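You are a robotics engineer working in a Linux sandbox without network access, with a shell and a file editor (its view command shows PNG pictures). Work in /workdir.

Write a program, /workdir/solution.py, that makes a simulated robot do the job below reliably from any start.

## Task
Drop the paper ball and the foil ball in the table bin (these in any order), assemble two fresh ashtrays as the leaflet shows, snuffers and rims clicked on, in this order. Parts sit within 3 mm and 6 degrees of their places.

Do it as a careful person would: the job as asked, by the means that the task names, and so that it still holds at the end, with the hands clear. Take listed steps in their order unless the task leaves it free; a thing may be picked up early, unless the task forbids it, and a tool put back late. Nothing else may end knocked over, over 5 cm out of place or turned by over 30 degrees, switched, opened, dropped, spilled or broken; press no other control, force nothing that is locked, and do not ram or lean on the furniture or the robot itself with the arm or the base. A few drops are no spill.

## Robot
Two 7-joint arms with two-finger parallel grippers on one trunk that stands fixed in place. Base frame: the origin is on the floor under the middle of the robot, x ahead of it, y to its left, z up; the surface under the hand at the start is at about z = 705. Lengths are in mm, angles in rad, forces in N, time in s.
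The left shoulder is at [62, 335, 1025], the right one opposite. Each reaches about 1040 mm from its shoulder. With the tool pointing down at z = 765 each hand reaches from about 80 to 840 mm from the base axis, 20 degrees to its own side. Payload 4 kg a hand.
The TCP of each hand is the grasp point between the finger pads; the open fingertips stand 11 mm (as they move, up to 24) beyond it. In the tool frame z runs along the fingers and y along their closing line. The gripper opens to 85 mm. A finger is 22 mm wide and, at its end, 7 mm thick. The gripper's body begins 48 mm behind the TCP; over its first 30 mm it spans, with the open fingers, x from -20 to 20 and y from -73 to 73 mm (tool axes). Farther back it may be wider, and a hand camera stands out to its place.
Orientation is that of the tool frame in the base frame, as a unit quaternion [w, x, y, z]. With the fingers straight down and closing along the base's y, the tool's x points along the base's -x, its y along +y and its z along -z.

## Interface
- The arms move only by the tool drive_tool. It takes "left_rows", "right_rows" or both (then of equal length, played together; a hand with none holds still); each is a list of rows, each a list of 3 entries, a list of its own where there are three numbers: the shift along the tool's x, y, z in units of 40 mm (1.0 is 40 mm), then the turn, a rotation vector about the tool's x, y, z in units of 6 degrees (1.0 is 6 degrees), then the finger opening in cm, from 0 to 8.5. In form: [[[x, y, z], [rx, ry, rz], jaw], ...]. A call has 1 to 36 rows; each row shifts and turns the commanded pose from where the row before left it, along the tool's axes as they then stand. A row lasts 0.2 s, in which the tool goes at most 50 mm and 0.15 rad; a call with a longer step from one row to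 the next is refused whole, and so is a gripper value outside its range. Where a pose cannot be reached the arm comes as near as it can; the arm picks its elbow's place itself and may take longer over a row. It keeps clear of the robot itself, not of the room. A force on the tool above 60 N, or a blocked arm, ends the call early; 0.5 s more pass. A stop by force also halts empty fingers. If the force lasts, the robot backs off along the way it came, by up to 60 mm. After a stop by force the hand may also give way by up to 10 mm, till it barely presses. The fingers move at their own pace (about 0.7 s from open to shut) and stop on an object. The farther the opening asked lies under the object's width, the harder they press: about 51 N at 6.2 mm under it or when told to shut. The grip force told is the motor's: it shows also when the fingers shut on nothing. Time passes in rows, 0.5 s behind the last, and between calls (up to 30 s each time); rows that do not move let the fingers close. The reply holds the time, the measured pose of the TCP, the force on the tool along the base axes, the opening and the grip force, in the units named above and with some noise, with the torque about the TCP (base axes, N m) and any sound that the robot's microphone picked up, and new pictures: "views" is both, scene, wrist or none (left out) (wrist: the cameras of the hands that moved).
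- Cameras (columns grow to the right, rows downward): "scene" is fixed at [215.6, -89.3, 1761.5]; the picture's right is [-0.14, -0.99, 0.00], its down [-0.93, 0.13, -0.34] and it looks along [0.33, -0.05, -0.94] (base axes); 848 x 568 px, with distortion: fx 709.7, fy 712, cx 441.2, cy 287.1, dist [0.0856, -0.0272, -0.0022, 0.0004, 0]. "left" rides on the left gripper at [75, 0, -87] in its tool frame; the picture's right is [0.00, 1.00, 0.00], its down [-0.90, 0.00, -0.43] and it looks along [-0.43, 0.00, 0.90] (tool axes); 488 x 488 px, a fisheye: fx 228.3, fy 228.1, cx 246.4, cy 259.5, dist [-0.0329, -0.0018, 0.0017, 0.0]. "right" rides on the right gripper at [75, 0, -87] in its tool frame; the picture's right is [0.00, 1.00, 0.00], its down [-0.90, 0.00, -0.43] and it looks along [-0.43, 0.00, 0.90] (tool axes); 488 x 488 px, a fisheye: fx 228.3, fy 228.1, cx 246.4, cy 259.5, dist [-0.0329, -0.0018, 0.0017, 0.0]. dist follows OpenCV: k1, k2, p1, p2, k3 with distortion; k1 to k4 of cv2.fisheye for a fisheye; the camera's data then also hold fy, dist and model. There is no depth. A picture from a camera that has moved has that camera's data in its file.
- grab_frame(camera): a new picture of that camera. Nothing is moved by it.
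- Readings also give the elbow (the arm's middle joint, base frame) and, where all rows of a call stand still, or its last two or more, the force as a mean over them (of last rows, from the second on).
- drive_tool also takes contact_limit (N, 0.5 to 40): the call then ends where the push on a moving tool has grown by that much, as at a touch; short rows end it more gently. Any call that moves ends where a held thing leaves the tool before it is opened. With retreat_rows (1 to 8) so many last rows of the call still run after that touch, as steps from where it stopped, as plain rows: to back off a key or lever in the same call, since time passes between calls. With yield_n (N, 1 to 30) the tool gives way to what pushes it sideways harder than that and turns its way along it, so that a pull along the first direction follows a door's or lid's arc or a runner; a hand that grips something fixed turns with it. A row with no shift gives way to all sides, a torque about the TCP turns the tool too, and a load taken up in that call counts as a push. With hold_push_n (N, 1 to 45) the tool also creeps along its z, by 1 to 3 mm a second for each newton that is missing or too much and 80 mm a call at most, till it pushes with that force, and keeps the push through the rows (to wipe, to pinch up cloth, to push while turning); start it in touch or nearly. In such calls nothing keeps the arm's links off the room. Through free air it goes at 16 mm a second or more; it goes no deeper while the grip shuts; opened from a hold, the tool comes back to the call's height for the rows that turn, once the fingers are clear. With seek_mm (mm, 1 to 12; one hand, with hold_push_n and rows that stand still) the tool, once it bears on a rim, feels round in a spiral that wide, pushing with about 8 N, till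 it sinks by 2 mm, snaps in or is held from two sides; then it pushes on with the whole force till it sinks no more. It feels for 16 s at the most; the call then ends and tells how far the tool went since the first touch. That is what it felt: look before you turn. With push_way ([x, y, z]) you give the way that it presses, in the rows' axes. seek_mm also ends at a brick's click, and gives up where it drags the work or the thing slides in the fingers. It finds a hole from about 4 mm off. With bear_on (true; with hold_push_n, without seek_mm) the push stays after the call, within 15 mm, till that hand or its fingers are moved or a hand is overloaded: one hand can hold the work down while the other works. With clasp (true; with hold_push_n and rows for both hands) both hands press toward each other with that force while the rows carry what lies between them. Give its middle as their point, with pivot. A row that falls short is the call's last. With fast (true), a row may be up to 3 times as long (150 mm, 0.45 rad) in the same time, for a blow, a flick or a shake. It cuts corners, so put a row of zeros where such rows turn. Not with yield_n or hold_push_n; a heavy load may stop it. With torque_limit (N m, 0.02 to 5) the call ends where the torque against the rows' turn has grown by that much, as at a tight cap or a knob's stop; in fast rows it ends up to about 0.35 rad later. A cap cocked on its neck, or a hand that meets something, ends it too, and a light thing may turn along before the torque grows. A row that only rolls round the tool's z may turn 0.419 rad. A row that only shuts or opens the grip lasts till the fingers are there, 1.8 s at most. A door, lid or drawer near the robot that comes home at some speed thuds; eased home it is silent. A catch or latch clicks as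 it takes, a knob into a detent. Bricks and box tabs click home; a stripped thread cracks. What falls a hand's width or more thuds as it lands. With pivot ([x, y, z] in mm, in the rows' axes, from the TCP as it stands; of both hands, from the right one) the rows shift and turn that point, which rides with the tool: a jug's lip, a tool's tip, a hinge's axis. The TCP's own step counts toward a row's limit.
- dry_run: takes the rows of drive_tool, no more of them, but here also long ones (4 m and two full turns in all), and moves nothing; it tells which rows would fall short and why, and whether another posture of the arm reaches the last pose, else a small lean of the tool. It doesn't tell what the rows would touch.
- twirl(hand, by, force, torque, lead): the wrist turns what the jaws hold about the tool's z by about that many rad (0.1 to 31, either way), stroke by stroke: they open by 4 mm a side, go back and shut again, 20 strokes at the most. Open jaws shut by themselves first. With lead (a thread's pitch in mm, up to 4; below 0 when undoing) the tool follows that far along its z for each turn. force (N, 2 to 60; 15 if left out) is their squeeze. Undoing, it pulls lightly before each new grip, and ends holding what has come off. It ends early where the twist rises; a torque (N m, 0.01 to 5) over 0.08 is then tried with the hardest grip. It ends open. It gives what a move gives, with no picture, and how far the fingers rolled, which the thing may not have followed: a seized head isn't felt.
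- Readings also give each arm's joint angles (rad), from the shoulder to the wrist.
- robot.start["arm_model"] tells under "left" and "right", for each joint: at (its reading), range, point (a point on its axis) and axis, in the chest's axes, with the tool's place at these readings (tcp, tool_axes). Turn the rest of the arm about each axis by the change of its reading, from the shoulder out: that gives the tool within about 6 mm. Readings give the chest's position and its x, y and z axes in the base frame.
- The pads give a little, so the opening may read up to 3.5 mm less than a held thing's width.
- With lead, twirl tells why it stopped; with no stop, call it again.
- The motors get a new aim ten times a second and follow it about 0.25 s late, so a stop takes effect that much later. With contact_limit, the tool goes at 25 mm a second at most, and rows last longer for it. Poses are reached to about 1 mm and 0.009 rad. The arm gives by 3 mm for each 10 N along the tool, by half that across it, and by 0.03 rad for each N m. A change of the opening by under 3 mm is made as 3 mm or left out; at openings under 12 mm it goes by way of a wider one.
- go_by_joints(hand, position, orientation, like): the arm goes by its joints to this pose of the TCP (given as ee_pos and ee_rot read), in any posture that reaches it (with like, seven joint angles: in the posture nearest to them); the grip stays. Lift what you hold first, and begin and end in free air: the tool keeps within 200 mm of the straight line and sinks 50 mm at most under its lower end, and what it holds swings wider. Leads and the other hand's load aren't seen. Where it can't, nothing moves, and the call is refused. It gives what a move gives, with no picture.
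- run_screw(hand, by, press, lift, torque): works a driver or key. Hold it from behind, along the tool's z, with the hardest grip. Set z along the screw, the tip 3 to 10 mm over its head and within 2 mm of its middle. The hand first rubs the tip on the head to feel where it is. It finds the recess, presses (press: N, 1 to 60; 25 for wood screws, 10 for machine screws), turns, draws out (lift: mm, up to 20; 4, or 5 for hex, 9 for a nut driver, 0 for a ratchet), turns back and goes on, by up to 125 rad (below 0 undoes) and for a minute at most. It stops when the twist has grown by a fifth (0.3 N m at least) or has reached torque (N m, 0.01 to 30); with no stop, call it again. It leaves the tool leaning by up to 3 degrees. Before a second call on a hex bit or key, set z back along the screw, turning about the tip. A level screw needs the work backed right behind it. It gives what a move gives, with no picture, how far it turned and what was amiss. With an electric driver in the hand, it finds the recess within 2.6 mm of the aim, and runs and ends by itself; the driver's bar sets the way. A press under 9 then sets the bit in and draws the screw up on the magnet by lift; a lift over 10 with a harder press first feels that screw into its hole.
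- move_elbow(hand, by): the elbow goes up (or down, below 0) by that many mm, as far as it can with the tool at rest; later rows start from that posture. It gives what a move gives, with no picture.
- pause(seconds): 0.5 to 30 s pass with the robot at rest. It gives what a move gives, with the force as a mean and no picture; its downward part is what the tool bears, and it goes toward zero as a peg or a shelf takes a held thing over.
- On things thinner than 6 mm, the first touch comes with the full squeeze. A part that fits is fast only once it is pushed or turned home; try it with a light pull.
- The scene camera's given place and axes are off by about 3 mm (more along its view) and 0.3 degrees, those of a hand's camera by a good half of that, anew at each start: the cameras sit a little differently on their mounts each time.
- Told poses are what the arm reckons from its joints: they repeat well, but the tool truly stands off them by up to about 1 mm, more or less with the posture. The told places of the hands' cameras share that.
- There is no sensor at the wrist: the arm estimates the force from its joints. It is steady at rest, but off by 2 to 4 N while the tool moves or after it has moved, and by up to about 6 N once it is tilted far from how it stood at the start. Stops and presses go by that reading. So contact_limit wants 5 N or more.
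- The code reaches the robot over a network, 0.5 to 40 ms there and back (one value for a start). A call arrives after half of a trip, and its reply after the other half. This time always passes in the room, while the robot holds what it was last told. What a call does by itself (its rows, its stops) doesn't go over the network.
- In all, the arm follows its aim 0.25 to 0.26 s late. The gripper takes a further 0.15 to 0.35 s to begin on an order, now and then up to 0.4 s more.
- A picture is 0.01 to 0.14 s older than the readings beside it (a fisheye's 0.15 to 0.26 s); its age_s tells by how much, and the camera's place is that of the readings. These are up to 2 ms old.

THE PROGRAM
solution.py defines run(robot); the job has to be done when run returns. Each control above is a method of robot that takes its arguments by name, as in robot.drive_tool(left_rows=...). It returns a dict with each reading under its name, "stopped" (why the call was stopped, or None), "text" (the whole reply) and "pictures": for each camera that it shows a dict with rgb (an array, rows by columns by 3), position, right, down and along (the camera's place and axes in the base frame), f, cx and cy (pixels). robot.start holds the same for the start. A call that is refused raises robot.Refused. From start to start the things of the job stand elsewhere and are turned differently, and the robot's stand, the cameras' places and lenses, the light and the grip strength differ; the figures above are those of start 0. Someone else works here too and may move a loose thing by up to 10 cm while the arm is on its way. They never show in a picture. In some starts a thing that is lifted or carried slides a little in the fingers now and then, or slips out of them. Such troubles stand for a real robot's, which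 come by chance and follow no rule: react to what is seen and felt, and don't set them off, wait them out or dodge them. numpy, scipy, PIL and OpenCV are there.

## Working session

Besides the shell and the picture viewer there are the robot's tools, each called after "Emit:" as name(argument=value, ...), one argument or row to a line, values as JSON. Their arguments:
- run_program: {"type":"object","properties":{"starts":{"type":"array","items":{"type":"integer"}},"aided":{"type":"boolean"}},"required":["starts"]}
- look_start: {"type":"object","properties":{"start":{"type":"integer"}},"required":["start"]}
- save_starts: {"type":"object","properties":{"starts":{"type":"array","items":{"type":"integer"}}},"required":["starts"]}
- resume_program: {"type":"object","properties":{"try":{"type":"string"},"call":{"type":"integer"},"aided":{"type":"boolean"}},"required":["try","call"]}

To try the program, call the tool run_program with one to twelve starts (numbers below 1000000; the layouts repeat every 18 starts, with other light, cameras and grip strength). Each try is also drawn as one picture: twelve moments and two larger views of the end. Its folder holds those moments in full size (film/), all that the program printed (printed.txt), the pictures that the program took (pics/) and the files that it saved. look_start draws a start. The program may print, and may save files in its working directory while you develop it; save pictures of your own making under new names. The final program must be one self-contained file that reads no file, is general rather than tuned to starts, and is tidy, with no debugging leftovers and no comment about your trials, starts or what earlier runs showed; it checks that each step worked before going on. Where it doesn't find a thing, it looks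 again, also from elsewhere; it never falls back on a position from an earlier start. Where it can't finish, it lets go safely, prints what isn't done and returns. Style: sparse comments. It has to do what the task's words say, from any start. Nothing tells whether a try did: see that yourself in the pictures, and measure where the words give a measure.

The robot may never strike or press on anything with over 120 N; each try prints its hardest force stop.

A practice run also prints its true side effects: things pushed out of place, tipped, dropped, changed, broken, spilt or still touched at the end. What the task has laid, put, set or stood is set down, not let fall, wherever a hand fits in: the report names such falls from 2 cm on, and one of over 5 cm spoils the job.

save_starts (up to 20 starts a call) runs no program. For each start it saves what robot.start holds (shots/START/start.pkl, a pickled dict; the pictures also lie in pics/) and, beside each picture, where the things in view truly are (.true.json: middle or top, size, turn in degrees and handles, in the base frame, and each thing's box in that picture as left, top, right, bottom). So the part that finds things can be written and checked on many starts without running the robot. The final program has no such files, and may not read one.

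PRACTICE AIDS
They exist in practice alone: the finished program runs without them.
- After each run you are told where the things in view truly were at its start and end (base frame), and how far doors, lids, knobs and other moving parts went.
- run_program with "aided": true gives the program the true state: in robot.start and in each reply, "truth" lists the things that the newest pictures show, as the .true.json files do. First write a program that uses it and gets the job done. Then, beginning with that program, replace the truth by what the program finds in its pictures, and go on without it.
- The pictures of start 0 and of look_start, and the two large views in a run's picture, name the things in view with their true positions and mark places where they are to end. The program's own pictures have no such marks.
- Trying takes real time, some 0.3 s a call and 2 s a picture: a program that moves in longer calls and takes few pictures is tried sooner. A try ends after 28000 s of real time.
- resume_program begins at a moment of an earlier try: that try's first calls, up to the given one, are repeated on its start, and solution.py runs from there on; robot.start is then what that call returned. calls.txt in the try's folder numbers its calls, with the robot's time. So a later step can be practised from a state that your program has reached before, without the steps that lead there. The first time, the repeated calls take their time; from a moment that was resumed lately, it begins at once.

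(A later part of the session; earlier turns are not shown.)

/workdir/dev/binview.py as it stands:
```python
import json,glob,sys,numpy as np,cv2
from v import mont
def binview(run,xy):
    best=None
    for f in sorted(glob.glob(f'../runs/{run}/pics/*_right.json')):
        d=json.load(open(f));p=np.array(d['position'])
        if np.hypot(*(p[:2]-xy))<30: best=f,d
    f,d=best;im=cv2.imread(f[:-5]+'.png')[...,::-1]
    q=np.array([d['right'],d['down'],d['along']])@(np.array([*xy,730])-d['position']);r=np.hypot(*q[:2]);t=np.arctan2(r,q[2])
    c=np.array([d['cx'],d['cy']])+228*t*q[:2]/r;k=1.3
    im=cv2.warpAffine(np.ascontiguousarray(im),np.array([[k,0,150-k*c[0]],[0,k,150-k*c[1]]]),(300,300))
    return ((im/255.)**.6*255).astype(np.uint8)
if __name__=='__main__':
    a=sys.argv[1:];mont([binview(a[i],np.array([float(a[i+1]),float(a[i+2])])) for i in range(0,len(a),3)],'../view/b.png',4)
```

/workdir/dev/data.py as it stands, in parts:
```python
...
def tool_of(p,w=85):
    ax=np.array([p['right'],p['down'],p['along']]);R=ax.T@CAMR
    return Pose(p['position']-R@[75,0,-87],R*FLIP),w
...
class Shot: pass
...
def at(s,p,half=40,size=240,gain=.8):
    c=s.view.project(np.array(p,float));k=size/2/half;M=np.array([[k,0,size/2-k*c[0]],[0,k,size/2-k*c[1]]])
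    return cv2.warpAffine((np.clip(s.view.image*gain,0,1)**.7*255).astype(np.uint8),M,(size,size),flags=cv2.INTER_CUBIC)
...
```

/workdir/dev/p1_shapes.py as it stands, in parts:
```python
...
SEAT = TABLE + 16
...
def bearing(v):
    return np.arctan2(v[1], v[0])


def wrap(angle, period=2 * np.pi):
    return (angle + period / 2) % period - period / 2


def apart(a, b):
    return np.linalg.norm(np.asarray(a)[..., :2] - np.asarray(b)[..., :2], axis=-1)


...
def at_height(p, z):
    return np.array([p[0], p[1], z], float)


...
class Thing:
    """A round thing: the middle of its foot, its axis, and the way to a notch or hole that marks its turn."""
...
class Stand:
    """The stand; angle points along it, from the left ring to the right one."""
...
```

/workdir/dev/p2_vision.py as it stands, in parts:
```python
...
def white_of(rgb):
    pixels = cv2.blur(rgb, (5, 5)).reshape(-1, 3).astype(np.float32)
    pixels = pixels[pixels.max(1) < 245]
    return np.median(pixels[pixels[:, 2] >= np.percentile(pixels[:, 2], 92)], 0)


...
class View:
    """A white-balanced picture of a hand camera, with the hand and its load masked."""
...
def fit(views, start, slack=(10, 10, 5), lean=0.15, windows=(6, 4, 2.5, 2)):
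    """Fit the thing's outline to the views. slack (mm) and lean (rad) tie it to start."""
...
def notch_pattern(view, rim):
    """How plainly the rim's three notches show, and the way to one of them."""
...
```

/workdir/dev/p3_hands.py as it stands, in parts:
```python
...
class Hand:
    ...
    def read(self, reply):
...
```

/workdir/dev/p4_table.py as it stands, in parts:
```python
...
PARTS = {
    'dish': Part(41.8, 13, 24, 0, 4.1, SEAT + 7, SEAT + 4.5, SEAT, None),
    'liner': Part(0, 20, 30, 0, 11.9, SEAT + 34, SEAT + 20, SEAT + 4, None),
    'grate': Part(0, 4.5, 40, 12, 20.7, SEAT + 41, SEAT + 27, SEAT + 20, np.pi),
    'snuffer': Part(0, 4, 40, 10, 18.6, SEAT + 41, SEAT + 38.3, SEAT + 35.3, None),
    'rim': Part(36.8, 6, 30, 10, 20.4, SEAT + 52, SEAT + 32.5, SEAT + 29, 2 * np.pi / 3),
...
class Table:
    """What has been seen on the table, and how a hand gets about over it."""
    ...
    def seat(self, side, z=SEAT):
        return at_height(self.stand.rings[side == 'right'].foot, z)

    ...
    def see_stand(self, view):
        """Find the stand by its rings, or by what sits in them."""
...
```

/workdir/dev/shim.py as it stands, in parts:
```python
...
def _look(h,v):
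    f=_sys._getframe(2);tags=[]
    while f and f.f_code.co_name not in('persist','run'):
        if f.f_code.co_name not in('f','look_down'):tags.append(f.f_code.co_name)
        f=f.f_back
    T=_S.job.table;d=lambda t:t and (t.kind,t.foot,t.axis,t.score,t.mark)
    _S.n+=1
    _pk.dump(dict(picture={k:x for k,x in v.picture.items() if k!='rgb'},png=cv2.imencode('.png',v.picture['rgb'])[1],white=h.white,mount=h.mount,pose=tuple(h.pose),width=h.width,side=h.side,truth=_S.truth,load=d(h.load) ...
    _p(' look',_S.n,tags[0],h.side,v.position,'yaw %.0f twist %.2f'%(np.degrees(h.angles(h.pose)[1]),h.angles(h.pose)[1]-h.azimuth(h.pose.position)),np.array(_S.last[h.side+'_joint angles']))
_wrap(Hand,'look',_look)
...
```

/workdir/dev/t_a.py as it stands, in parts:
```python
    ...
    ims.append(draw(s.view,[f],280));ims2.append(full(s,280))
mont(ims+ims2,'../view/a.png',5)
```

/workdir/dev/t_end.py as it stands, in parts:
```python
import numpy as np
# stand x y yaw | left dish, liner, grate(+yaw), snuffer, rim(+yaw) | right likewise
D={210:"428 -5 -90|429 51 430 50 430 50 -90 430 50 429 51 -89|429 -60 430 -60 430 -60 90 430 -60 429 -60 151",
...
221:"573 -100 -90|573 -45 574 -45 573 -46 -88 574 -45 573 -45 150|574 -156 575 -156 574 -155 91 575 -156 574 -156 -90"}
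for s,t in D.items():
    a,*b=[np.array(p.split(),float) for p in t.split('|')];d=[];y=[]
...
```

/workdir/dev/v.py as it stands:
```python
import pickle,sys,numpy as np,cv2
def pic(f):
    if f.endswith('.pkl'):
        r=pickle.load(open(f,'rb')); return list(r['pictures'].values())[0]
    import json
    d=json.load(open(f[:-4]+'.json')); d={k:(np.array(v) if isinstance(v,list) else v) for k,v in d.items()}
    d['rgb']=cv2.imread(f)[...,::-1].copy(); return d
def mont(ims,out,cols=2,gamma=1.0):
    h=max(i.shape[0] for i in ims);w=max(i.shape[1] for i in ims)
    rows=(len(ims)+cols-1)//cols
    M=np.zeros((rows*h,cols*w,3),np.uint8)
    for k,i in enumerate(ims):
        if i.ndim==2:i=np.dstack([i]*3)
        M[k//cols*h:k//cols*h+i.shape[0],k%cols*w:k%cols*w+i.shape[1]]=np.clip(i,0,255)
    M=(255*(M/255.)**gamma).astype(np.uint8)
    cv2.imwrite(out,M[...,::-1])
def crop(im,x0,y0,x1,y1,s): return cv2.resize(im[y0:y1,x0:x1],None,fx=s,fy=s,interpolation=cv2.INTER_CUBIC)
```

Emit:
run_program(
  starts=[222,223,224,225,226,227,228,229,230,231,232,233],
)

```text
start 222: the program ran to its end; ended at 519 s after 362 calls; force stops 0; side effects: none; picture: runs/028_start222/film.png
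truly, at the start (base frame, mm): paper ball middle [639.0, 35.0, 720.0], turned -97.0 degrees; table bin middle [638.0, -185.0, 755.0], turned -90.0 degrees; foil ball middle [576.0, -89.0, 716.0], turned -28.0 degrees; ashtray stand middle [448.0, 16.0, 716.0], turned -97.0 degrees; steel dish middle [395.0, 215.0, 730.0], turned -87.0 degrees; black liner middle [512.0, 220.0, 731.0], turned -87.0 degrees; steel grate middle [509.0, 393.0, 720.0], turned -63.0 degrees; steel dish middle [358.0, -186.0, 730.0], turned 99.0 degrees; black liner middle [508.0, -202.0, 731.0], turned -90.0 degrees; steel grate middle [508.0, -334.0, 720.0], turned -90.0 degrees; brass snuffer middle [376.0, 282.0, 722.0], turned -80.0 degrees; notched rim middle [388.0, 389.0, 720.0], turned -7.0 degrees; brass snuffer middle [368.0, -296.0, 722.0], turned 2.0 degrees; notched rim middle [392.0, -387.0, 720.0], turned 156.0 degrees; green parts board middle [448.0, -268.0, 709.0], turned -90.0 degrees; green parts board middle [449.0, 283.0, 709.0], turned -87.0 degrees
truly, at the end (base frame, mm): paper ball middle [649.0, -153.0, 718.0], turned 118.0 degrees; table bin middle [638.0, -185.0, 755.0], turned -90.0 degrees; ashtray stand middle [448.0, 16.0, 716.0], turned -97.0 degrees; steel dish middle [456.0, 71.0, 738.0], turned 172.0 degrees; black liner middle [457.0, 71.0, 743.0], turned -178.0 degrees; steel grate middle [457.0, 71.0, 748.0], turned -98.0 degrees; steel dish middle [442.0, -38.0, 738.0], turned 110.0 degrees; black liner middle [443.0, -38.0, 743.0], turned 0.0 degrees; steel grate middle [443.0, -38.0, 748.0], turned 82.0 degrees; brass snuffer middle [457.0, 71.0, 764.0], turned 180.0 degrees; notched rim middle [456.0, 71.0, 757.0], turned -93.0 degrees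; brass snuffer middle [443.0, -38.0, 764.0], turned 72.0 degrees; notched rim middle [442.0, -38.0, 757.0], turned -96.0 degrees; green parts board middle [448.0, -268.0, 709.0], turned -90.0 degrees; green parts board middle [449.0, 283.0, 709.0], turned -87.0 degrees; ashtray middle [648.0, -397.0, 724.0], turned -166.0 degrees

start 223: the program ran to its end; ended at 621 s after 455 calls; force stops 0; side effects: none; picture: runs/028_start223/film.png
truly, at the start (base frame, mm): paper ball middle [753.0, -66.0, 720.0], turned -90.0 degrees; table bin middle [730.0, -255.0, 755.0], turned -91.0 degrees; foil ball middle [697.0, -42.0, 716.0], turned 22.0 degrees; ashtray stand middle [570.0, -54.0, 716.0], turned -90.0 degrees; steel dish middle [490.0, 152.0, 730.0], turned -90.0 degrees; black liner middle [646.0, 134.0, 731.0], turned 19.0 degrees; steel grate middle [644.0, 273.0, 720.0], turned -87.0 degrees; steel dish middle [490.0, -252.0, 730.0], turned -90.0 degrees; black liner middle [608.0, -252.0, 731.0], turned -90.0 degrees; steel grate middle [608.0, -384.0, 720.0], turned -90.0 degrees; brass snuffer middle [602.0, 364.0, 714.0], turned 177.0 degrees; notched rim middle [469.0, 316.0, 719.0], turned -51.0 degrees; brass snuffer middle [552.0, -318.0, 722.0], turned 180.0 degrees; notched rim middle [465.0, -411.0, 720.0], turned -139.0 degrees; green parts board middle [548.0, -318.0, 709.0], turned -90.0 degrees; ashtray middle [748.0, -447.0, 724.0], turned -166.0 degrees
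truly, at the end (base frame, mm): paper ball middle [762.0, -260.0, 721.0], turned -49.0 degrees; table bin middle [730.0, -255.0, 755.0], turned -91.0 degrees; foil ball middle [727.0, -287.0, 720.0], turned -30.0 degrees; ashtray stand middle [570.0, -54.0, 716.0], turned -90.0 degrees; steel dish middle [571.0, 2.0, 738.0], turned -111.0 degrees; black liner middle [571.0, 2.0, 743.0], turned -62.0 degrees; steel grate middle [571.0, 2.0, 748.0], turned -90.0 degrees; steel dish middle [571.0, -110.0, 738.0], turned -49.0 degrees; black liner middle [572.0, -110.0, 743.0], turned 2.0 degrees; steel grate middle [572.0, -110.0, 748.0], turned 92.0 degrees; brass snuffer middle [571.0, 2.0, 764.0], turned -92.0 degrees; notched rim middle [571.0, 2.0, 757.0], turned -91.0 degrees; brass snuffer middle [572.0, -110.0, 764.0], turned -86.0 degrees; notched rim middle [571.0, -110.0, 757.0], turned -89.0 degrees; green parts board middle [548.0, 218.0, 709.0], turned -90.0 degrees; green parts board middle [548.0, -318.0, 709.0], turned -90.0 degrees

start 224: the program ran to its end; ended at 571 s after 404 calls; force stops 0; side effects: none; picture: runs/028_start224/film.png
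truly, at the start (base frame, mm): paper ball middle [530.0, -96.0, 720.0], turned -91.0 degrees; table bin middle [588.0, -285.0, 755.0], turned -90.0 degrees; foil ball middle [506.0, -161.0, 720.0], turned -104.0 degrees; ashtray stand middle [379.0, -99.0, 716.0], turned -91.0 degrees; steel dish middle [340.0, 102.0, 730.0], turned -90.0 degrees; black liner middle [458.0, 102.0, 731.0], turned -90.0 degrees; steel grate middle [489.0, 213.0, 720.0], turned -143.0 degrees; steel dish middle [335.0, -285.0, 730.0], turned -15.0 degrees; black liner middle [458.0, -302.0, 731.0], turned -90.0 degrees; steel grate middle [458.0, -434.0, 720.0], turned -90.0 degrees; brass snuffer middle [402.0, 168.0, 722.0], turned 180.0 degrees; notched rim middle [343.0, 234.0, 720.0], turned 180.0 degrees; brass snuffer middle [402.0, -368.0, 722.0], turned -180.0 degrees; notched rim middle [343.0, -434.0, 720.0], turned 180.0 degrees; shallow used ashtray middle [530.0, -122.0, 717.0], turned -91.0 degrees; green parts board middle [398.0, -368.0, 709.0], turned -90.0 degrees
truly, at the end (base frame, mm): paper ball middle [593.0, -287.0, 720.0], turned -134.0 degrees; table bin middle [588.0, -285.0, 755.0], turned -90.0 degrees; foil ball middle [592.0, -310.0, 721.0], turned 120.0 degrees; ashtray stand middle [379.0, -99.0, 716.0], turned -91.0 degrees; steel dish middle [381.0, -44.0, 738.0], turned -169.0 degrees; black liner middle [382.0, -44.0, 743.0], turned -161.0 degrees; steel grate middle [381.0, -44.0, 748.0], turned 88.0 degrees; steel dish middle [379.0, -155.0, 738.0], turned 37.0 degrees; black liner middle [380.0, -155.0, 743.0], turned 1.0 degrees; steel grate middle [380.0, -155.0, 748.0], turned 90.0 degrees; brass snuffer middle [382.0, -44.0, 764.0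], turned 110.0 degrees; notched rim middle [381.0, -44.0, 757.0], turned 28.0 degrees; brass snuffer middle [380.0, -155.0, 764.0], turned -98.0 degrees; notched rim middle [379.0, -155.0, 757.0], turned -92.0 degrees; green parts board middle [398.0, -368.0, 709.0], turned -90.0 degrees; green parts board middle [398.0, 168.0, 709.0], turned -90.0 degrees

start 225: the program ran to its end; ended at 523 s after 368 calls; force stops 0; side effects: none; picture: runs/028_start225/film.png
truly, at the start (base frame, mm): paper ball middle [723.0, -37.0, 720.0], turned -79.0 degrees; table bin middle [738.0, -235.0, 755.0], turned -90.0 degrees; foil ball middle [718.0, -93.0, 720.0], turned 50.0 degrees; ashtray stand middle [572.0, -44.0, 716.0], turned -94.0 degrees; steel dish middle [482.0, 148.0, 730.0], turned -89.0 degrees; black liner middle [618.0, 166.0, 731.0], turned 18.0 degrees; steel grate middle [650.0, 314.0, 719.0], turned -37.0 degrees; steel dish middle [490.0, -252.0, 730.0], turned -90.0 degrees; black liner middle [624.0, -226.0, 731.0], turned -79.0 degrees; steel grate middle [608.0, -384.0, 720.0], turned -90.0 degrees; brass snuffer middle [492.0, 221.0, 722.0], turned -100.0 degrees; notched rim middle [483.0, 319.0, 720.0], turned -81.0 degrees; brass snuffer middle [626.0, -301.0, 722.0], turned 150.0 degrees; notched rim middle [493.0, -384.0, 720.0], turned 180.0 degrees; green parts board middle [548.0, -318.0, 709.0], turned -90.0 degrees; green parts board middle [539.0, 215.0, 709.0], turned -89.0 degrees
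truly, at the end (base frame, mm): paper ball middle [729.0, -209.0, 720.0], turned -137.0 degrees; table bin middle [738.0, -235.0, 755.0], turned -90.0 degrees; foil ball middle [749.0, -265.0, 721.0], turned -83.0 degrees; ashtray stand middle [573.0, -44.0, 716.0], turned -94.0 degrees; steel dish middle [577.0, 11.0, 738.0], turned -138.0 degrees; black liner middle [577.0, 12.0, 743.0], turned -72.0 degrees; steel grate middle [577.0, 11.0, 748.0], turned -94.0 degrees; steel dish middle [569.0, -100.0, 738.0], turned -50.0 degrees; black liner middle [570.0, -100.0, 743.0], turned 12.0 degrees; steel grate middle [570.0, -100.0, 748.0], turned 87.0 degrees; brass snuffer middle [577.0, 12.0, 764.0], turned 168.0 degrees; notched rim middle [577.0, 11.0, 757.0], turned 147.0 degrees; brass snuffer middle [570.0, -100.0, 764.0], turned -121.0 degrees; notched rim middle [569.0, -100.0, 757.0], turned -95.0 degrees; green parts board middle [548.0, -318.0, 709.0], turned -90.0 degrees; green parts board middle [539.0, 215.0, 709.0], turned -89.0 degrees

start 226: the program ran to its end; ended at 570 s after 394 calls; force stops 0; side effects: none; picture: runs/028_start226/film.png
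truly, at the start (base frame, mm): paper ball middle [738.0, 88.0, 720.0], turned -71.0 degrees; table bin middle [727.0, -145.0, 755.0], turned -90.0 degrees; foil ball middle [674.0, -41.0, 716.0], turned -80.0 degrees; ashtray stand middle [529.0, 44.0, 716.0], turned 52.0 degrees; steel dish middle [454.0, 265.0, 730.0], turned 95.0 degrees; black liner middle [604.0, 256.0, 731.0], turned -94.0 degrees; steel grate middle [614.0, 388.0, 720.0], turned -94.0 degrees; steel dish middle [490.0, -152.0, 730.0], turned -90.0 degrees; black liner middle [608.0, -152.0, 731.0], turned -90.0 degrees; steel grate middle [608.0, -284.0, 720.0], turned -90.0 degrees; brass snuffer middle [632.0, 468.0, 714.0], turned 0.0 degrees; notched rim middle [475.0, 433.0, 719.0], turned 109.0 degrees; brass snuffer middle [490.0, -230.0, 722.0], turned -38.0 degrees; notched rim middle [476.0, -312.0, 720.0], turned 103.0 degrees; green parts board middle [549.0, 327.0, 709.0], turned -94.0 degrees; green parts board middle [548.0, -218.0, 709.0], turned -90.0 degrees
truly, at the end (base frame, mm): table bin middle [727.0, -145.0, 755.0], turned -90.0 degrees; foil ball middle [743.0, -156.0, 720.0], turned -179.0 degrees; ashtray stand middle [529.0, 44.0, 716.0], turned 52.0 degrees; steel dish middle [564.0, 88.0, 738.0], turned -26.0 degrees; black liner middle [565.0, 89.0, 743.0], turned 176.0 degrees; steel grate middle [565.0, 88.0, 748.0], turned -127.0 degrees; steel dish middle [495.0, 0.0, 738.0], turned -61.0 degrees; black liner middle [496.0, 0.0, 743.0], turned -20.0 degrees; steel grate middle [495.0, 0.0, 748.0], turned 54.0 degrees; brass snuffer middle [565.0, 89.0, 764.0], turned 179.0 degrees; notched rim middle [564.0, 88.0, 757.0], turned -8.0 degrees; brass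 snuffer middle [496.0, 0.0, 764.0], turned 22.0 degrees; notched rim middle [495.0, 0.0, 757.0], turned -128.0 degrees; green parts board middle [549.0, 327.0, 709.0], turned -94.0 degrees; green parts board middle [548.0, -218.0, 709.0], turned -90.0 degrees; ashtray middle [748.0, -347.0, 724.0], turned -166.0 degrees

start 227: the program ran to its end; ended at 628 s after 431 calls; force stops 0; side effects: none; picture: runs/028_start227/film.png
truly, at the start (base frame, mm): paper ball middle [676.0, 68.0, 720.0], turned -94.0 degrees; table bin middle [680.0, -143.0, 755.0], turned -95.0 degrees; foil ball middle [707.0, 12.0, 720.0], turned -109.0 degrees; ashtray stand middle [514.0, 44.0, 716.0], turned -85.0 degrees; steel dish middle [426.0, 229.0, 730.0], turned -13.0 degrees; black liner middle [590.0, 321.0, 731.0], turned 75.0 degrees; steel grate middle [558.0, 447.0, 719.0], turned 113.0 degrees; steel dish middle [440.0, -152.0, 730.0], turned -90.0 degrees; black liner middle [558.0, -152.0, 731.0], turned -90.0 degrees; steel grate middle [558.0, -284.0, 720.0], turned -90.0 degrees; brass snuffer middle [565.0, 170.0, 714.0], turned 160.0 degrees; notched rim middle [416.0, 441.0, 718.0], turned 120.0 degrees; brass snuffer middle [502.0, -218.0, 722.0], turned 180.0 degrees; notched rim middle [412.0, -293.0, 720.0], turned -116.0 degrees; green parts board middle [498.0, -218.0, 709.0], turned -90.0 degrees; green parts board middle [498.0, 318.0, 709.0], turned -90.0 degrees
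truly, at the end (base frame, mm): paper ball middle [677.0, -147.0, 720.0], turned 130.0 degrees; table bin middle [680.0, -143.0, 755.0], turned -95.0 degrees; ashtray stand middle [514.0, 44.0, 716.0], turned -85.0 degrees; steel dish middle [510.0, 100.0, 738.0], turned -124.0 degrees; black liner middle [511.0, 99.0, 743.0], turned -15.0 degrees; steel grate middle [511.0, 99.0, 748.0], turned 95.0 degrees; steel dish middle [519.0, -11.0, 738.0], turned -62.0 degrees; black liner middle [519.0, -11.0, 743.0], turned -9.0 degrees; steel grate middle [519.0, -11.0, 748.0], turned -87.0 degrees; brass snuffer middle [511.0, 99.0, 764.0], turned -27.0 degrees; notched rim middle [510.0, 100.0, 757.0], turned 34.0 degrees; brass snuffer middle [519.0, -11.0, 764.0], turned -90.0 degrees; notched rim middle [519.0, -11.0, 757.0], turned -85.0 degrees; green parts board middle [498.0, 318.0, 709.0], turned -90.0 degrees; green parts board middle [498.0, -218.0, 709.0], turned -90.0 degrees; ashtray middle [698.0, -347.0, 724.0], turned -166.0 degrees

start 228: the program ran to its end; ended at 526 s after 386 calls; force stops 0; side effects: none; picture: runs/028_start228/film.png
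truly, at the start (base frame, mm): paper ball middle [577.0, 14.0, 720.0], turned -77.0 degrees; table bin middle [631.0, -167.0, 755.0], turned -86.0 degrees; foil ball middle [565.0, -34.0, 720.0], turned 19.0 degrees; ashtray stand middle [428.0, -5.0, 716.0], turned -90.0 degrees; steel dish middle [390.0, 202.0, 730.0], turned -90.0 degrees; black liner middle [532.0, 221.0, 731.0], turned -31.0 degrees; steel grate middle [546.0, 355.0, 720.0], turned 61.0 degrees; steel dish middle [379.0, -224.0, 730.0], turned -87.0 degrees; black liner middle [491.0, -201.0, 731.0], turned -165.0 degrees; steel grate middle [498.0, -393.0, 720.0], turned 2.0 degrees; brass snuffer middle [452.0, 268.0, 722.0], turned 180.0 degrees; notched rim middle [402.0, 370.0, 720.0], turned 27.0 degrees; brass snuffer middle [533.0, -273.0, 722.0], turned 12.0 degrees; notched rim middle [371.0, -400.0, 719.0], turned 4.0 degrees; green parts board middle [441.0, -287.0, 709.0], turned -87.0 degrees; green parts board middle [448.0, 268.0, 709.0], turned -90.0 degrees
truly, at the end (base frame, mm): paper ball middle [638.0, -200.0, 722.0], turned 9.0 degrees; table bin middle [631.0, -167.0, 755.0], turned -86.0 degrees; foil ball middle [615.0, -151.0, 720.0], turned -9.0 degrees; ashtray stand middle [428.0, -5.0, 716.0], turned -90.0 degrees; steel dish middle [429.0, 51.0, 738.0], turned 170.0 degrees; black liner middle [430.0, 51.0, 743.0], turned -121.0 degrees; steel grate middle [429.0, 51.0, 748.0], turned -90.0 degrees; steel dish middle [429.0, -61.0, 738.0], turned -64.0 degrees; black liner middle [430.0, -61.0, 743.0], turned -83.0 degrees; steel grate middle [430.0, -60.0, 748.0], turned 90.0 degrees; brass snuffer middle [430.0, 51.0, 764.0], turned 90.0 degrees;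 notched rim middle [429.0, 51.0, 757.0], turned -89.0 degrees; brass snuffer middle [430.0, -61.0, 764.0], turned 104.0 degrees; notched rim middle [429.0, -61.0, 757.0], turned 151.0 degrees; green parts board middle [441.0, -287.0, 709.0], turned -87.0 degrees; green parts board middle [448.0, 268.0, 709.0], turned -90.0 degrees

start 229: the program ran to its end; ended at 543 s after 395 calls; force stops 0; side effects: none; picture: runs/028_start229/film.png
truly, at the start (base frame, mm): paper ball middle [767.0, -60.0, 720.0], turned -91.0 degrees; table bin middle [720.0, -286.0, 755.0], turned -91.0 degrees; foil ball middle [783.0, -187.0, 716.0], turned 36.0 degrees; ashtray stand middle [573.0, -100.0, 716.0], turned -90.0 degrees; steel dish middle [522.0, 88.0, 730.0], turned -95.0 degrees; black liner middle [646.0, 94.0, 731.0], turned -60.0 degrees; steel grate middle [613.0, 256.0, 720.0], turned -77.0 degrees; steel dish middle [484.0, -291.0, 730.0], turned -91.0 degrees; black liner middle [602.0, -293.0, 731.0], turned -91.0 degrees; steel grate middle [599.0, -425.0, 720.0], turned -91.0 degrees; brass snuffer middle [552.0, 168.0, 722.0], turned 180.0 degrees; notched rim middle [467.0, 221.0, 720.0], turned -113.0 degrees; brass snuffer middle [544.0, -358.0, 722.0], turned 179.0 degrees; notched rim middle [477.0, -452.0, 720.0], turned -118.0 degrees; green parts board middle [540.0, -358.0, 709.0], turned -91.0 degrees
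truly, at the end (base frame, mm): paper ball middle [720.0, -298.0, 720.0], turned -172.0 degrees; table bin middle [720.0, -286.0, 755.0], turned -91.0 degrees; foil ball middle [694.0, -296.0, 720.0], turned -88.0 degrees; ashtray stand middle [573.0, -100.0, 716.0], turned -90.0 degrees; black liner middle [575.0, -45.0, 743.0], turned -141.0 degrees; steel grate middle [574.0, -45.0, 748.0], turned -89.0 degrees; steel dish middle [574.0, -156.0, 738.0], turned -51.0 degrees; black liner middle [575.0, -156.0, 743.0], turned -2.0 degrees; steel grate middle [575.0, -156.0, 748.0], turned 91.0 degrees; brass snuffer middle [575.0, -45.0, 764.0], turned 98.0 degrees; notched rim middle [574.0, -45.0, 757.0], turned 151.0 degrees; brass snuffer middle [575.0, -156.0, 764.0], turned -90.0 degrees; notched rim middle [574.0, -156.0, 757.0], turned 32.0 degrees; green parts board middle [548.0, 168.0, 709.0], turned -90.0 degrees; green parts board middle [540.0, -358.0, 709.0], turned -91.0 degrees; ashtray middle [748.0, -497.0, 724.0], turned -166.0 degrees

start 230: the program ran to its end; ended at 509 s after 358 calls; force stops 0; side effects: none; picture: runs/028_start230/film.png
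truly, at the start (base frame, mm): paper ball middle [752.0, -122.0, 720.0], turned -58.0 degrees; table bin middle [730.0, -309.0, 755.0], turned -89.0 degrees; foil ball middle [691.0, -120.0, 716.0], turned -163.0 degrees; ashtray stand middle [523.0, -109.0, 716.0], turned -90.0 degrees; steel dish middle [490.0, 102.0, 730.0], turned -90.0 degrees; black liner middle [662.0, 99.0, 730.0], turned 146.0 degrees; steel grate middle [640.0, 287.0, 720.0], turned -178.0 degrees; steel dish middle [486.0, -305.0, 730.0], turned -89.0 degrees; black liner middle [604.0, -304.0, 731.0], turned -89.0 degrees; steel grate middle [605.0, -436.0, 720.0], turned -89.0 degrees; brass snuffer middle [465.0, 175.0, 722.0], turned -46.0 degrees; notched rim middle [486.0, 300.0, 719.0], turned 15.0 degrees; brass snuffer middle [549.0, -371.0, 722.0], turned -179.0 degrees; notched rim middle [478.0, -468.0, 720.0], turned -26.0 degrees; green parts board middle [545.0, -371.0, 709.0], turned -89.0 degrees; green parts board middle [548.0, 168.0, 709.0], turned -90.0 degrees
truly, at the end (base frame, mm): paper ball middle [740.0, -322.0, 721.0], turned -52.0 degrees; table bin middle [730.0, -309.0, 755.0], turned -89.0 degrees; foil ball middle [742.0, -279.0, 719.0], turned -68.0 degrees; ashtray stand middle [524.0, -109.0, 716.0], turned -90.0 degrees; steel dish middle [524.0, -54.0, 738.0], turned 180.0 degrees; black liner middle [525.0, -54.0, 743.0], turned 66.0 degrees; steel grate middle [525.0, -54.0, 748.0], turned 90.0 degrees; steel dish middle [525.0, -164.0, 738.0], turned 30.0 degrees; black liner middle [525.0, -165.0, 743.0], turned -9.0 degrees; steel grate middle [526.0, -165.0, 748.0], turned 90.0 degrees; brass snuffer middle [525.0, -54.0, 764.0], turned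 -127.0 degrees; notched rim middle [524.0, -54.0, 757.0], turned -91.0 degrees; brass snuffer middle [525.0, -165.0, 764.0], turned -91.0 degrees; notched rim middle [525.0, -164.0, 757.0], turned 31.0 degrees; green parts board middle [548.0, 168.0, 709.0], turned -90.0 degrees; green parts board middle [545.0, -371.0, 709.0], turned -89.0 degrees

start 231: the program ran to its end; ended at 881 s after 647 calls; force stops 0; side effects: none; picture: runs/028_start231/film.png
truly, at the start (base frame, mm): paper ball middle [559.0, 10.0, 720.0], turned -100.0 degrees; table bin middle [574.0, -200.0, 755.0], turned -93.0 degrees; foil ball middle [647.0, 20.0, 716.0], turned 167.0 degrees; ashtray stand middle [400.0, 4.0, 716.0], turned -90.0 degrees; steel dish middle [340.0, 202.0, 730.0], turned -90.0 degrees; black liner middle [458.0, 202.0, 731.0], turned -90.0 degrees; steel grate middle [505.0, 314.0, 720.0], turned 160.0 degrees; steel dish middle [336.0, -190.0, 730.0], turned -91.0 degrees; black liner middle [454.0, -191.0, 731.0], turned -91.0 degrees; steel grate middle [452.0, -323.0, 720.0], turned -91.0 degrees; brass snuffer middle [437.0, 410.0, 714.0], turned -5.0 degrees; notched rim middle [328.0, 331.0, 720.0], turned -68.0 degrees; brass snuffer middle [368.0, -273.0, 722.0], turned -140.0 degrees; notched rim middle [316.0, -386.0, 718.0], turned -3.0 degrees; paper tissue middle [625.0, 260.0, 706.0], its own corners [[709.0, 364.0, 706.0], [521.0, 345.0, 705.0], [541.0, 156.0, 706.0], [729.0, 175.0, 706.0]], 100% lying open; green parts board middle [398.0, 268.0, 709.0], turned -90.0 degrees
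truly, at the end (base frame, mm): paper ball middle [577.0, -205.0, 720.0], turned -157.0 degrees; table bin middle [574.0, -200.0, 755.0], turned -93.0 degrees; foil ball middle [549.0, -215.0, 719.0], turned -135.0 degrees; ashtray stand middle [331.0, 20.0, 716.0], turned -88.0 degrees; steel dish middle [330.0, 75.0, 738.0], turned 165.0 degrees; black liner middle [330.0, 76.0, 743.0], turned -166.0 degrees; steel grate middle [330.0, 76.0, 748.0], turned 94.0 degrees; steel dish middle [334.0, -35.0, 738.0], turned -48.0 degrees; black liner middle [335.0, -36.0, 743.0], turned -8.0 degrees; steel grate middle [335.0, -36.0, 748.0], turned -86.0 degrees; brass snuffer middle [330.0, 76.0, 764.0], turned -7.0 degrees; notched rim middle [330.0, 75.0, 757.0], turned -85.0 degrees; brass snuffer middle [335.0, -36.0, 764.0], turned -39.0 degrees; notched rim middle [334.0, -35.0, 757.0], turned 154.0 degrees; green parts board middle [393.0, -256.0, 709.0], turned -91.0 degrees; green parts board middle [398.0, 268.0, 709.0], turned -90.0 degrees

start 232: the program ran to its end; ended at 552 s after 392 calls; force stops 0; side effects: none; picture: runs/028_start232/film.png
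truly, at the start (base frame, mm): paper ball middle [629.0, 67.0, 720.0], turned -58.0 degrees; table bin middle [621.0, -132.0, 755.0], turned -88.0 degrees; foil ball middle [657.0, 23.0, 720.0], turned -58.0 degrees; ashtray stand middle [454.0, 46.0, 716.0], turned -96.0 degrees; steel dish middle [390.0, 252.0, 730.0], turned -90.0 degrees; black liner middle [508.0, 252.0, 731.0], turned -90.0 degrees; steel grate middle [554.0, 370.0, 720.0], turned 22.0 degrees; steel dish middle [367.0, -142.0, 730.0], turned 86.0 degrees; black liner middle [496.0, -153.0, 731.0], turned -91.0 degrees; steel grate middle [495.0, -285.0, 720.0], turned -91.0 degrees; brass snuffer middle [468.0, 349.0, 722.0], turned 49.0 degrees; notched rim middle [385.0, 435.0, 720.0], turned -178.0 degrees; brass snuffer middle [440.0, -219.0, 722.0], turned 179.0 degrees; notched rim middle [355.0, -313.0, 720.0], turned 33.0 degrees; green parts board middle [448.0, 318.0, 709.0], turned -90.0 degrees; green parts board middle [436.0, -219.0, 709.0], turned -91.0 degrees
truly, at the end (base frame, mm): paper ball middle [627.0, -146.0, 720.0], turned 30.0 degrees; table bin middle [621.0, -132.0, 755.0], turned -88.0 degrees; foil ball middle [592.0, -120.0, 720.0], turned 130.0 degrees; ashtray stand middle [454.0, 46.0, 716.0], turned -97.0 degrees; steel dish middle [461.0, 101.0, 738.0], turned 150.0 degrees; black liner middle [461.0, 102.0, 743.0], turned 180.0 degrees; steel grate middle [461.0, 102.0, 748.0], turned -97.0 degrees; steel dish middle [448.0, -8.0, 738.0], turned 175.0 degrees; black liner middle [448.0, -8.0, 743.0], turned -11.0 degrees; steel grate middle [448.0, -8.0, 748.0], turned -96.0 degrees; brass snuffer middle [461.0, 102.0, 764.0], turned -43.0 degrees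; notched rim middle [461.0, 101.0, 757.0], turned 25.0 degrees; brass snuffer middle [448.0, -8.0, 764.0], turned -100.0 degrees; notched rim middle [448.0, -8.0, 757.0], turned -98.0 degrees; green parts board middle [448.0, 318.0, 709.0], turned -90.0 degrees; green parts board middle [436.0, -219.0, 709.0], turned -91.0 degrees

start 233: the program ran to its end; ended at 508 s after 358 calls; force stops 0; side effects: none; picture: runs/028_start233/film.png
truly, at the start (base frame, mm): paper ball middle [751.0, -42.0, 720.0], turned -61.0 degrees; table bin middle [729.0, -235.0, 755.0], turned -92.0 degrees; foil ball middle [777.0, -87.0, 720.0], turned -61.0 degrees; ashtray stand middle [557.0, -52.0, 716.0], turned -88.0 degrees; steel dish middle [474.0, 140.0, 730.0], turned 86.0 degrees; black liner middle [605.0, 137.0, 731.0], turned 154.0 degrees; steel grate middle [642.0, 289.0, 720.0], turned -88.0 degrees; steel dish middle [490.0, -252.0, 730.0], turned -90.0 degrees; black liner middle [608.0, -252.0, 731.0], turned -90.0 degrees; steel grate middle [608.0, -384.0, 720.0], turned -90.0 degrees; brass snuffer middle [583.0, 214.0, 722.0], turned -176.0 degrees; notched rim middle [454.0, 351.0, 718.0], turned 149.0 degrees; brass snuffer middle [506.0, -340.0, 722.0], turned 53.0 degrees; notched rim middle [493.0, -439.0, 720.0], turned -1.0 degrees; green parts board middle [548.0, -318.0, 709.0], turned -90.0 degrees; green parts board middle [536.0, 222.0, 709.0], turned -89.0 degrees
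truly, at the end (base frame, mm): paper ball middle [759.0, -246.0, 720.0], turned 117.0 degrees; table bin middle [729.0, -235.0, 755.0], turned -92.0 degrees; foil ball middle [740.0, -210.0, 719.0], turned 17.0 degrees; ashtray stand middle [557.0, -52.0, 716.0], turned -88.0 degrees; steel dish middle [555.0, 4.0, 738.0], turned -13.0 degrees; black liner middle [556.0, 3.0, 743.0], turned 74.0 degrees; steel grate middle [556.0, 4.0, 748.0], turned 93.0 degrees; steel dish middle [560.0, -107.0, 738.0], turned 20.0 degrees; black liner middle [561.0, -106.0, 743.0], turned -4.0 degrees; steel grate middle [561.0, -107.0, 748.0], turned -88.0 degrees; brass snuffer middle [556.0, 3.0, 764.0], turned 92.0 degrees; notched rim middle [555.0, 4.0, 757.0], turned 32.0 degrees; brass snuffer middle [561.0, -106.0, 764.0], turned 127.0 degrees; notched rim middle [560.0, -107.0, 757.0], turned 34.0 degrees; green parts board middle [536.0, 222.0, 709.0], turned -89.0 degrees; green parts board middle [548.0, -318.0, 709.0], turned -90.0 degrees
```

```bash
cd /workdir/dev && python3 - <<'E'
import re
s=open('t_end.py').read()
D='''D={222:"448 16 -97|456 71 457 71 457 71 -98 457 71 456 71 -93|442 -38 443 -38 443 -38 82 443 -38 442 -38 -96",
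223:"570 -54 -90|571 2 571 2 571 2 -90 571 2 571 2 -91|571 -110 572 -110 572 -110 92 572 -110 571 -110 -89",
224:"379 -99 -91|381 -44 382 -44 381 -44 88 382 -44 381 -44 28|379 -155 380 -155 380 -155 90 380 -155 379 -155 -92",
225:"573 -44 -94|577 11 577 12 577 11 -94 577 12 577 11 147|569 -100 570 -100 570 -100 87 570 -100 569 -100 -95",
226:"529 44 -128|564 88 565 89 565 88 -127 565 89 564 88 -8|495 0 496 0 495 0 54 496 0 495 0 -128",
227:"514 44 -85|510 100 511 99 511 99 95 511 99 510 100 34|519 -11 519 -11 519 -11 -87 519 -11 519 -11 -85",
228:"428 -5 -90|429 51 430 51 429 51 -90 430 51 429 51 -89|429 -61 430 -61 430 -60 90 430 -61 429 -61 151",
229:"573 -100 -90|nan nan 575 -45 574 -45 -89 575 -45 574 -45 151|574 -156 575 -156 575 -156 91 575 -156 574 -156 32",
230:"524 -109 -90|524 -54 525 -54 525 -54 90 525 -54 524 -54 -91|525 -164 525 -165 526 -165 90 525 -165 525 -164 31",
231:"331 20 -88|330 75 330 76 330 76 94 330 76 330 75 -85|334 -35 335 -36 335 -36 -86 335 -36 334 -35 154",
232:"454 46 -97|461 101 461 102 461 102 -97 461 102 461 101 25|448 -8 448 -8 448 -8 -96 448 -8 448 -8 -98",
233:"557 -52 -88|555 4 556 3 556 4 93 556 3 555 4 32|560 -107 561 -106 561 -107 -88 561 -106 560 -107 34"}
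'''
open('t_end.py','w').write('import numpy as np\n'+D+s[s.index('for s,t in'):])
E
python3 t_end.py; echo printed: $(cat ../runs/028_*/printed.txt | wc -c); python3 binview.py 028_start222 638 -185 028_start226 727 -145 028_start227 680 -143
cat > t_seq.py <<'E'
from data import *
import json
for d in sorted(glob.glob('../runs/028_*')):
    out=[];last=None
    for f in sorted(glob.glob(d+'/pics/*.json')):
        if f.split('/')[-1].startswith('000'):continue
        side=f.split('_')[-1][0]
        if side!=last: out.append([side,f.split('/')[-1][:3],0]);last=side
        out[-1][2]+=1
    print(d[-3:],' '.join('%s%d'%(a,c) for a,b,c in out),'|',' '.join(b for a,b,c in out[2:]))
E
python3 t_seq.py
```

```text
222 worst 2.4 mm, 4 deg
223 worst 2.0 mm, 2 deg
224 worst 2.3 mm, 1 deg
225 worst 0.9 mm, 1 deg
226 worst 1.8 mm, 2 deg
227 worst 2.0 mm, 2 deg
228 worst 2.2 mm, 1 deg
229 worst 2.2 mm, 2 deg
230 worst 2.0 mm, 1 deg
231 worst 2.0 mm, 3 deg
232 worst 1.8 mm, 2 deg
233 worst 2.8 mm, 2 deg
printed: 0
222 r6 l4 r14 l4 r4 l4 r4 l4 r4 l4 r4 l5 | 047 133 161 187 216 242 268 300 333 366
223 r6 l4 r14 l7 r5 l4 r5 l4 r5 l10 r4 l4 | 047 132 169 220 245 283 311 363 438 470
224 r6 l4 r14 l4 r4 l4 r4 l4 r5 l4 r4 l8 | 047 133 162 189 215 242 270 313 346 382
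225 r6 l4 r14 l4 r4 l4 r4 l4 r4 l4 r4 l5 | 047 130 158 185 213 239 267 302 338 370
226 r6 l4 r14 l4 r4 l4 r4 l4 r4 l10 r4 l4 | 047 133 160 189 215 242 268 303 378 411
227 r6 l4 r18 l4 r4 l4 r4 l4 r4 l14 r4 l4 | 047 152 179 205 234 260 288 322 416 447
228 r6 l4 r14 l4 r4 l4 r4 l4 r5 l4 r5 l4 | 047 131 158 187 213 242 268 320 352 399
229 r6 l4 r14 l4 r4 l4 r4 l4 r5 l5 r5 l4 | 047 135 164 191 219 246 274 319 363 407
230 r6 l4 r14 l4 r4 l4 r4 l4 r4 l4 r4 l4 | 047 130 159 186 212 241 268 301 336 370
231 r6 l4 r16 l4 r4 l4 r4 l5 r4 l11 r4 l17 | 047 140 167 196 222 248 312 347 454 487
232 r6 l4 r18 l4 r4 l4 r4 l4 r4 l4 r4 l5 | 047 150 177 205 232 260 287 322 357 392
233 r6 l4 r14 l4 r4 l4 r4 l4 r4 l4 r4 l4 | 047 133 160 188 214 240 265 301 335 371
```

View /workdir/view/b.png

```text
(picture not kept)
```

View /workdir/runs/028_start231/film.png

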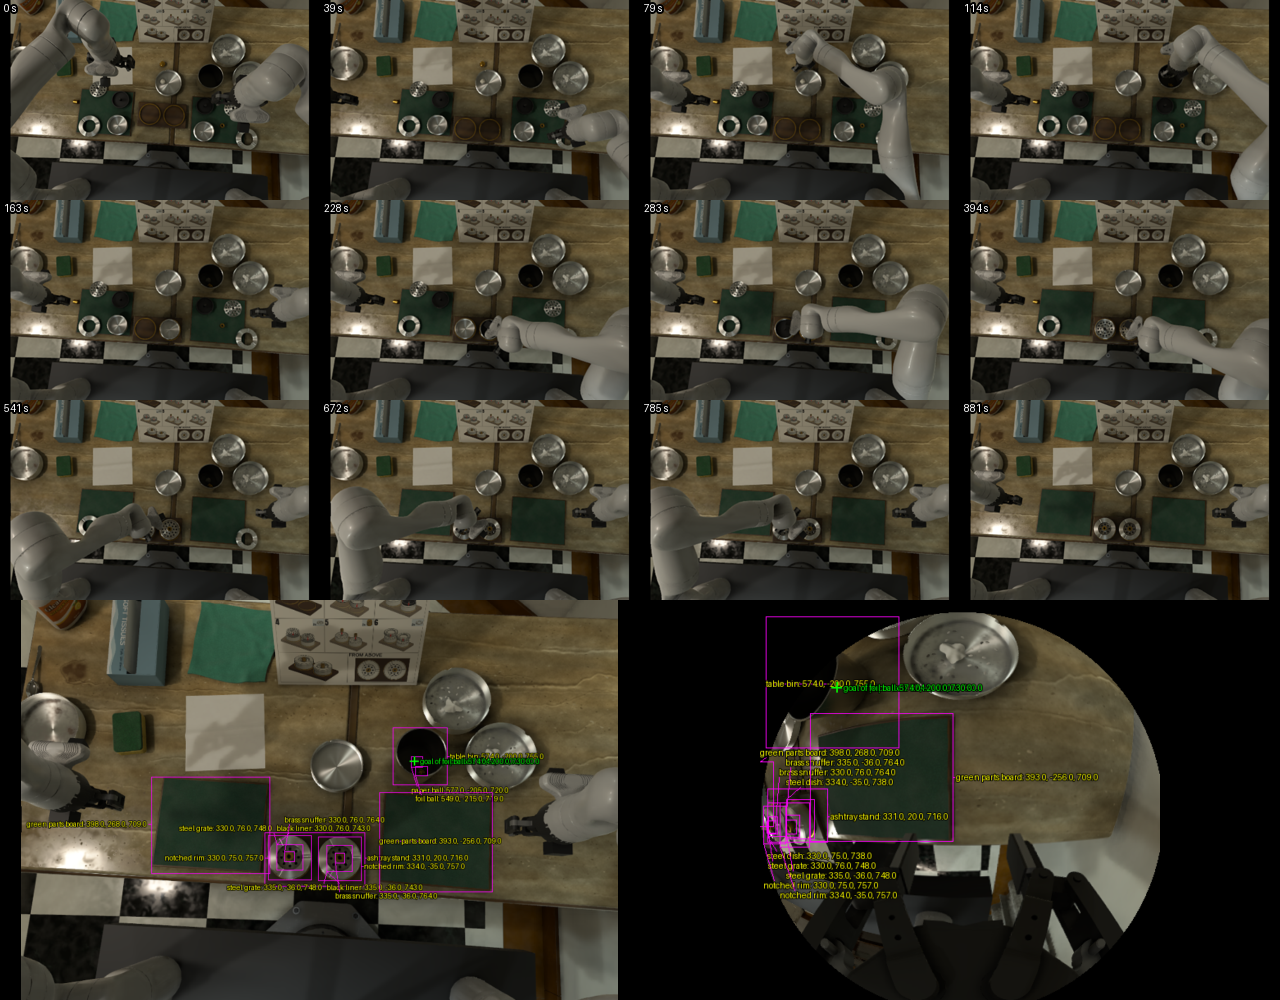

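```bash
cd /workdir/dev && cat > t_231.py <<'E'
from data import *
def go(st,side,n0,stand,ims):
    d='../runs/028_start%d/pics/'%st
    W=white_of(pic(d+'000_%s.png'%side)['rgb'])
    T=Table();T.stand=Stand(stand[:2],np.radians(stand[2]));T.built={'left':list(PARTS),'right':list(PARTS)}
    for f in sorted(glob.glob(d+'*_%s.png'%side)):
        n=int(f.split('/')[-1][:3])
        if n<n0:continue
        p=pic(f);v=View(p,W,np.zeros(6),*tool_of(p))
        if apart(v.position,T.seat(side))>25 or v.position[2]<893: print(n,v.position);continue
        ok=T.see_stand(v)
        w=fit([v],Thing('rim',T.seat(side,SEAT+28)),(10,10,5),.02)
        o=fit([v],Thing('rim',T.seat('right',SEAT+28)),(10,10,1),.005)
        t=Thing('rim',at_height(w.foot,PARTS['rim'].rest));pl,m=notch_pattern(v,t)
        print(st,n,v.position.round(),'yaw %.0f'%np.degrees(bearing(tool_of(p)[0].rot[:,0])),'stand',ok,'%.1f'%np.degrees(T.stand.angle),'rim',w.foot.round(1),'%.2f'%w.score,'other',o.foot.round(1),'%.2f'%o.score,'plain %.3f mark %.1f'%(pl,np.degrees(wrap(bearing(m)+np.pi/2,2*np.pi/3))-90))
        s=Shot();s.view=v;im=at(s,w.middle,110,280);cv2.putText(im,str(n),(3,15),0,.5,(255,0,0));ims.append(im)
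ims=[]
go(231,'left',487,[331,20,-88],ims);go(222,'left',366,[448,16,-97],ims)
mont(ims[:20],'../view/a.png',5)
E
python3 t_231.py; sed -n '470,530p' ../runs/028_start231/calls.txt | awk '{printf "%s%s ",$2,substr($4,1,1)}'
```

```text
487 [329.6 331.7 890.6]
490 [367.8 398.  872.1]
495 [372.4 260.9 955.6]
498 [330.7 330.6 890.2]
501 [361.7 264.3 875.6]
506 [373.  261.1 955. ]
510 [328.1 329.1 890.2]
513 [326.9 248.  871.9]
231 520 [337.  84. 898.] yaw -129 stand False -88.0 rim [329.5  76.5 740.9] 0.24 other [332.8 -36.9 749.6] 0.47 plain 0.025 mark -42.7
231 530 [336.  84. 894.] yaw -129 stand False -88.0 rim [330.5  75.8 743.1] 0.23 other [332.6 -36.9 749.6] 0.42 plain 0.036 mark -69.6
231 590 [336.  84. 895.] yaw -130 stand False -88.0 rim [330.9  76.3 742.6] 0.27 other [333.  -37.1 749.5] 0.42 plain 0.042 mark -67.9
652 [363.4 269.2 889.4]
655 [441.8 283.3 872.3]
231 663 [329.  86. 897.] yaw -81 stand False -88.0 rim [329.5  77.9 743. ] 0.23 other [332.9 -37.3 749.6] 0.22 plain 0.023 mark -113.1
231 673 [328.  86. 899.] yaw -81 stand False -88.0 rim [329.   78.3 743.7] 0.21 other [333.  -37.3 749.9] 0.35 plain 0.030 mark -40.6
231 683 [329.  75. 900.] yaw -60 stand True -87.1 rim [327.9  74.8 752.7] 0.76 other [333.4 -37.1 750.2] 0.57 plain 0.220 mark -90.1
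231 693 [328.  72. 900.] yaw -30 stand True -87.8 rim [329.6  74.3 752.8] 0.72 other [333.9 -36.9 750.7] 0.68 plain 0.234 mark -86.0
366 [388.5 388.4 890.3]
369 [464.  385.7 874. ]
222 377 [453.  82. 898.] yaw -71 stand False -97.0 rim [455.9  72.6 739.5] 0.23 other [442.7 -40.  749. ] 0.12 plain 0.037 mark -89.0
222 383 [455.  73. 900.] yaw -50 stand True -92.7 rim [450.   77.6 749.6] 0.64 other [444.6 -35.2 747.6] 0.72 plain 0.260 mark -100.6
222 395 [448.  76. 900.] yaw -20 stand True -93.2 rim [449.7  79.3 749.4] 0.70 other [443.1 -34.4 747. ] 0.76 plain 0.233 mark -91.6
648.7d 648.7g 650.5d 651.2d 652.0d 652.6d 655.4d 656.5d 657.8d 659.5d 660.2d 660.2g 662.1d 662.8d 663.5d 664.2d 667.0d 667.7d 668.4d 669.1d 672.0d 672.9d 673.6d 674.3d 677.1d 677.8d 678.5d 679.2d 681.9d 682.6d 683.3d 684.0d 686.8d 687.5d 688.2d 688.9d 692.3d 693.0d 693.7d 694.4d 697.1d 697.8d 698.5d 699.2d 702.6d 703.3d 704.0d 704.7d 707.5d 708.2d 708.9d 709.6d 712.4d 713.3d 714.1d 714.8d 717.6d 718.3d 719.0d 719.7d 722.4d 
```

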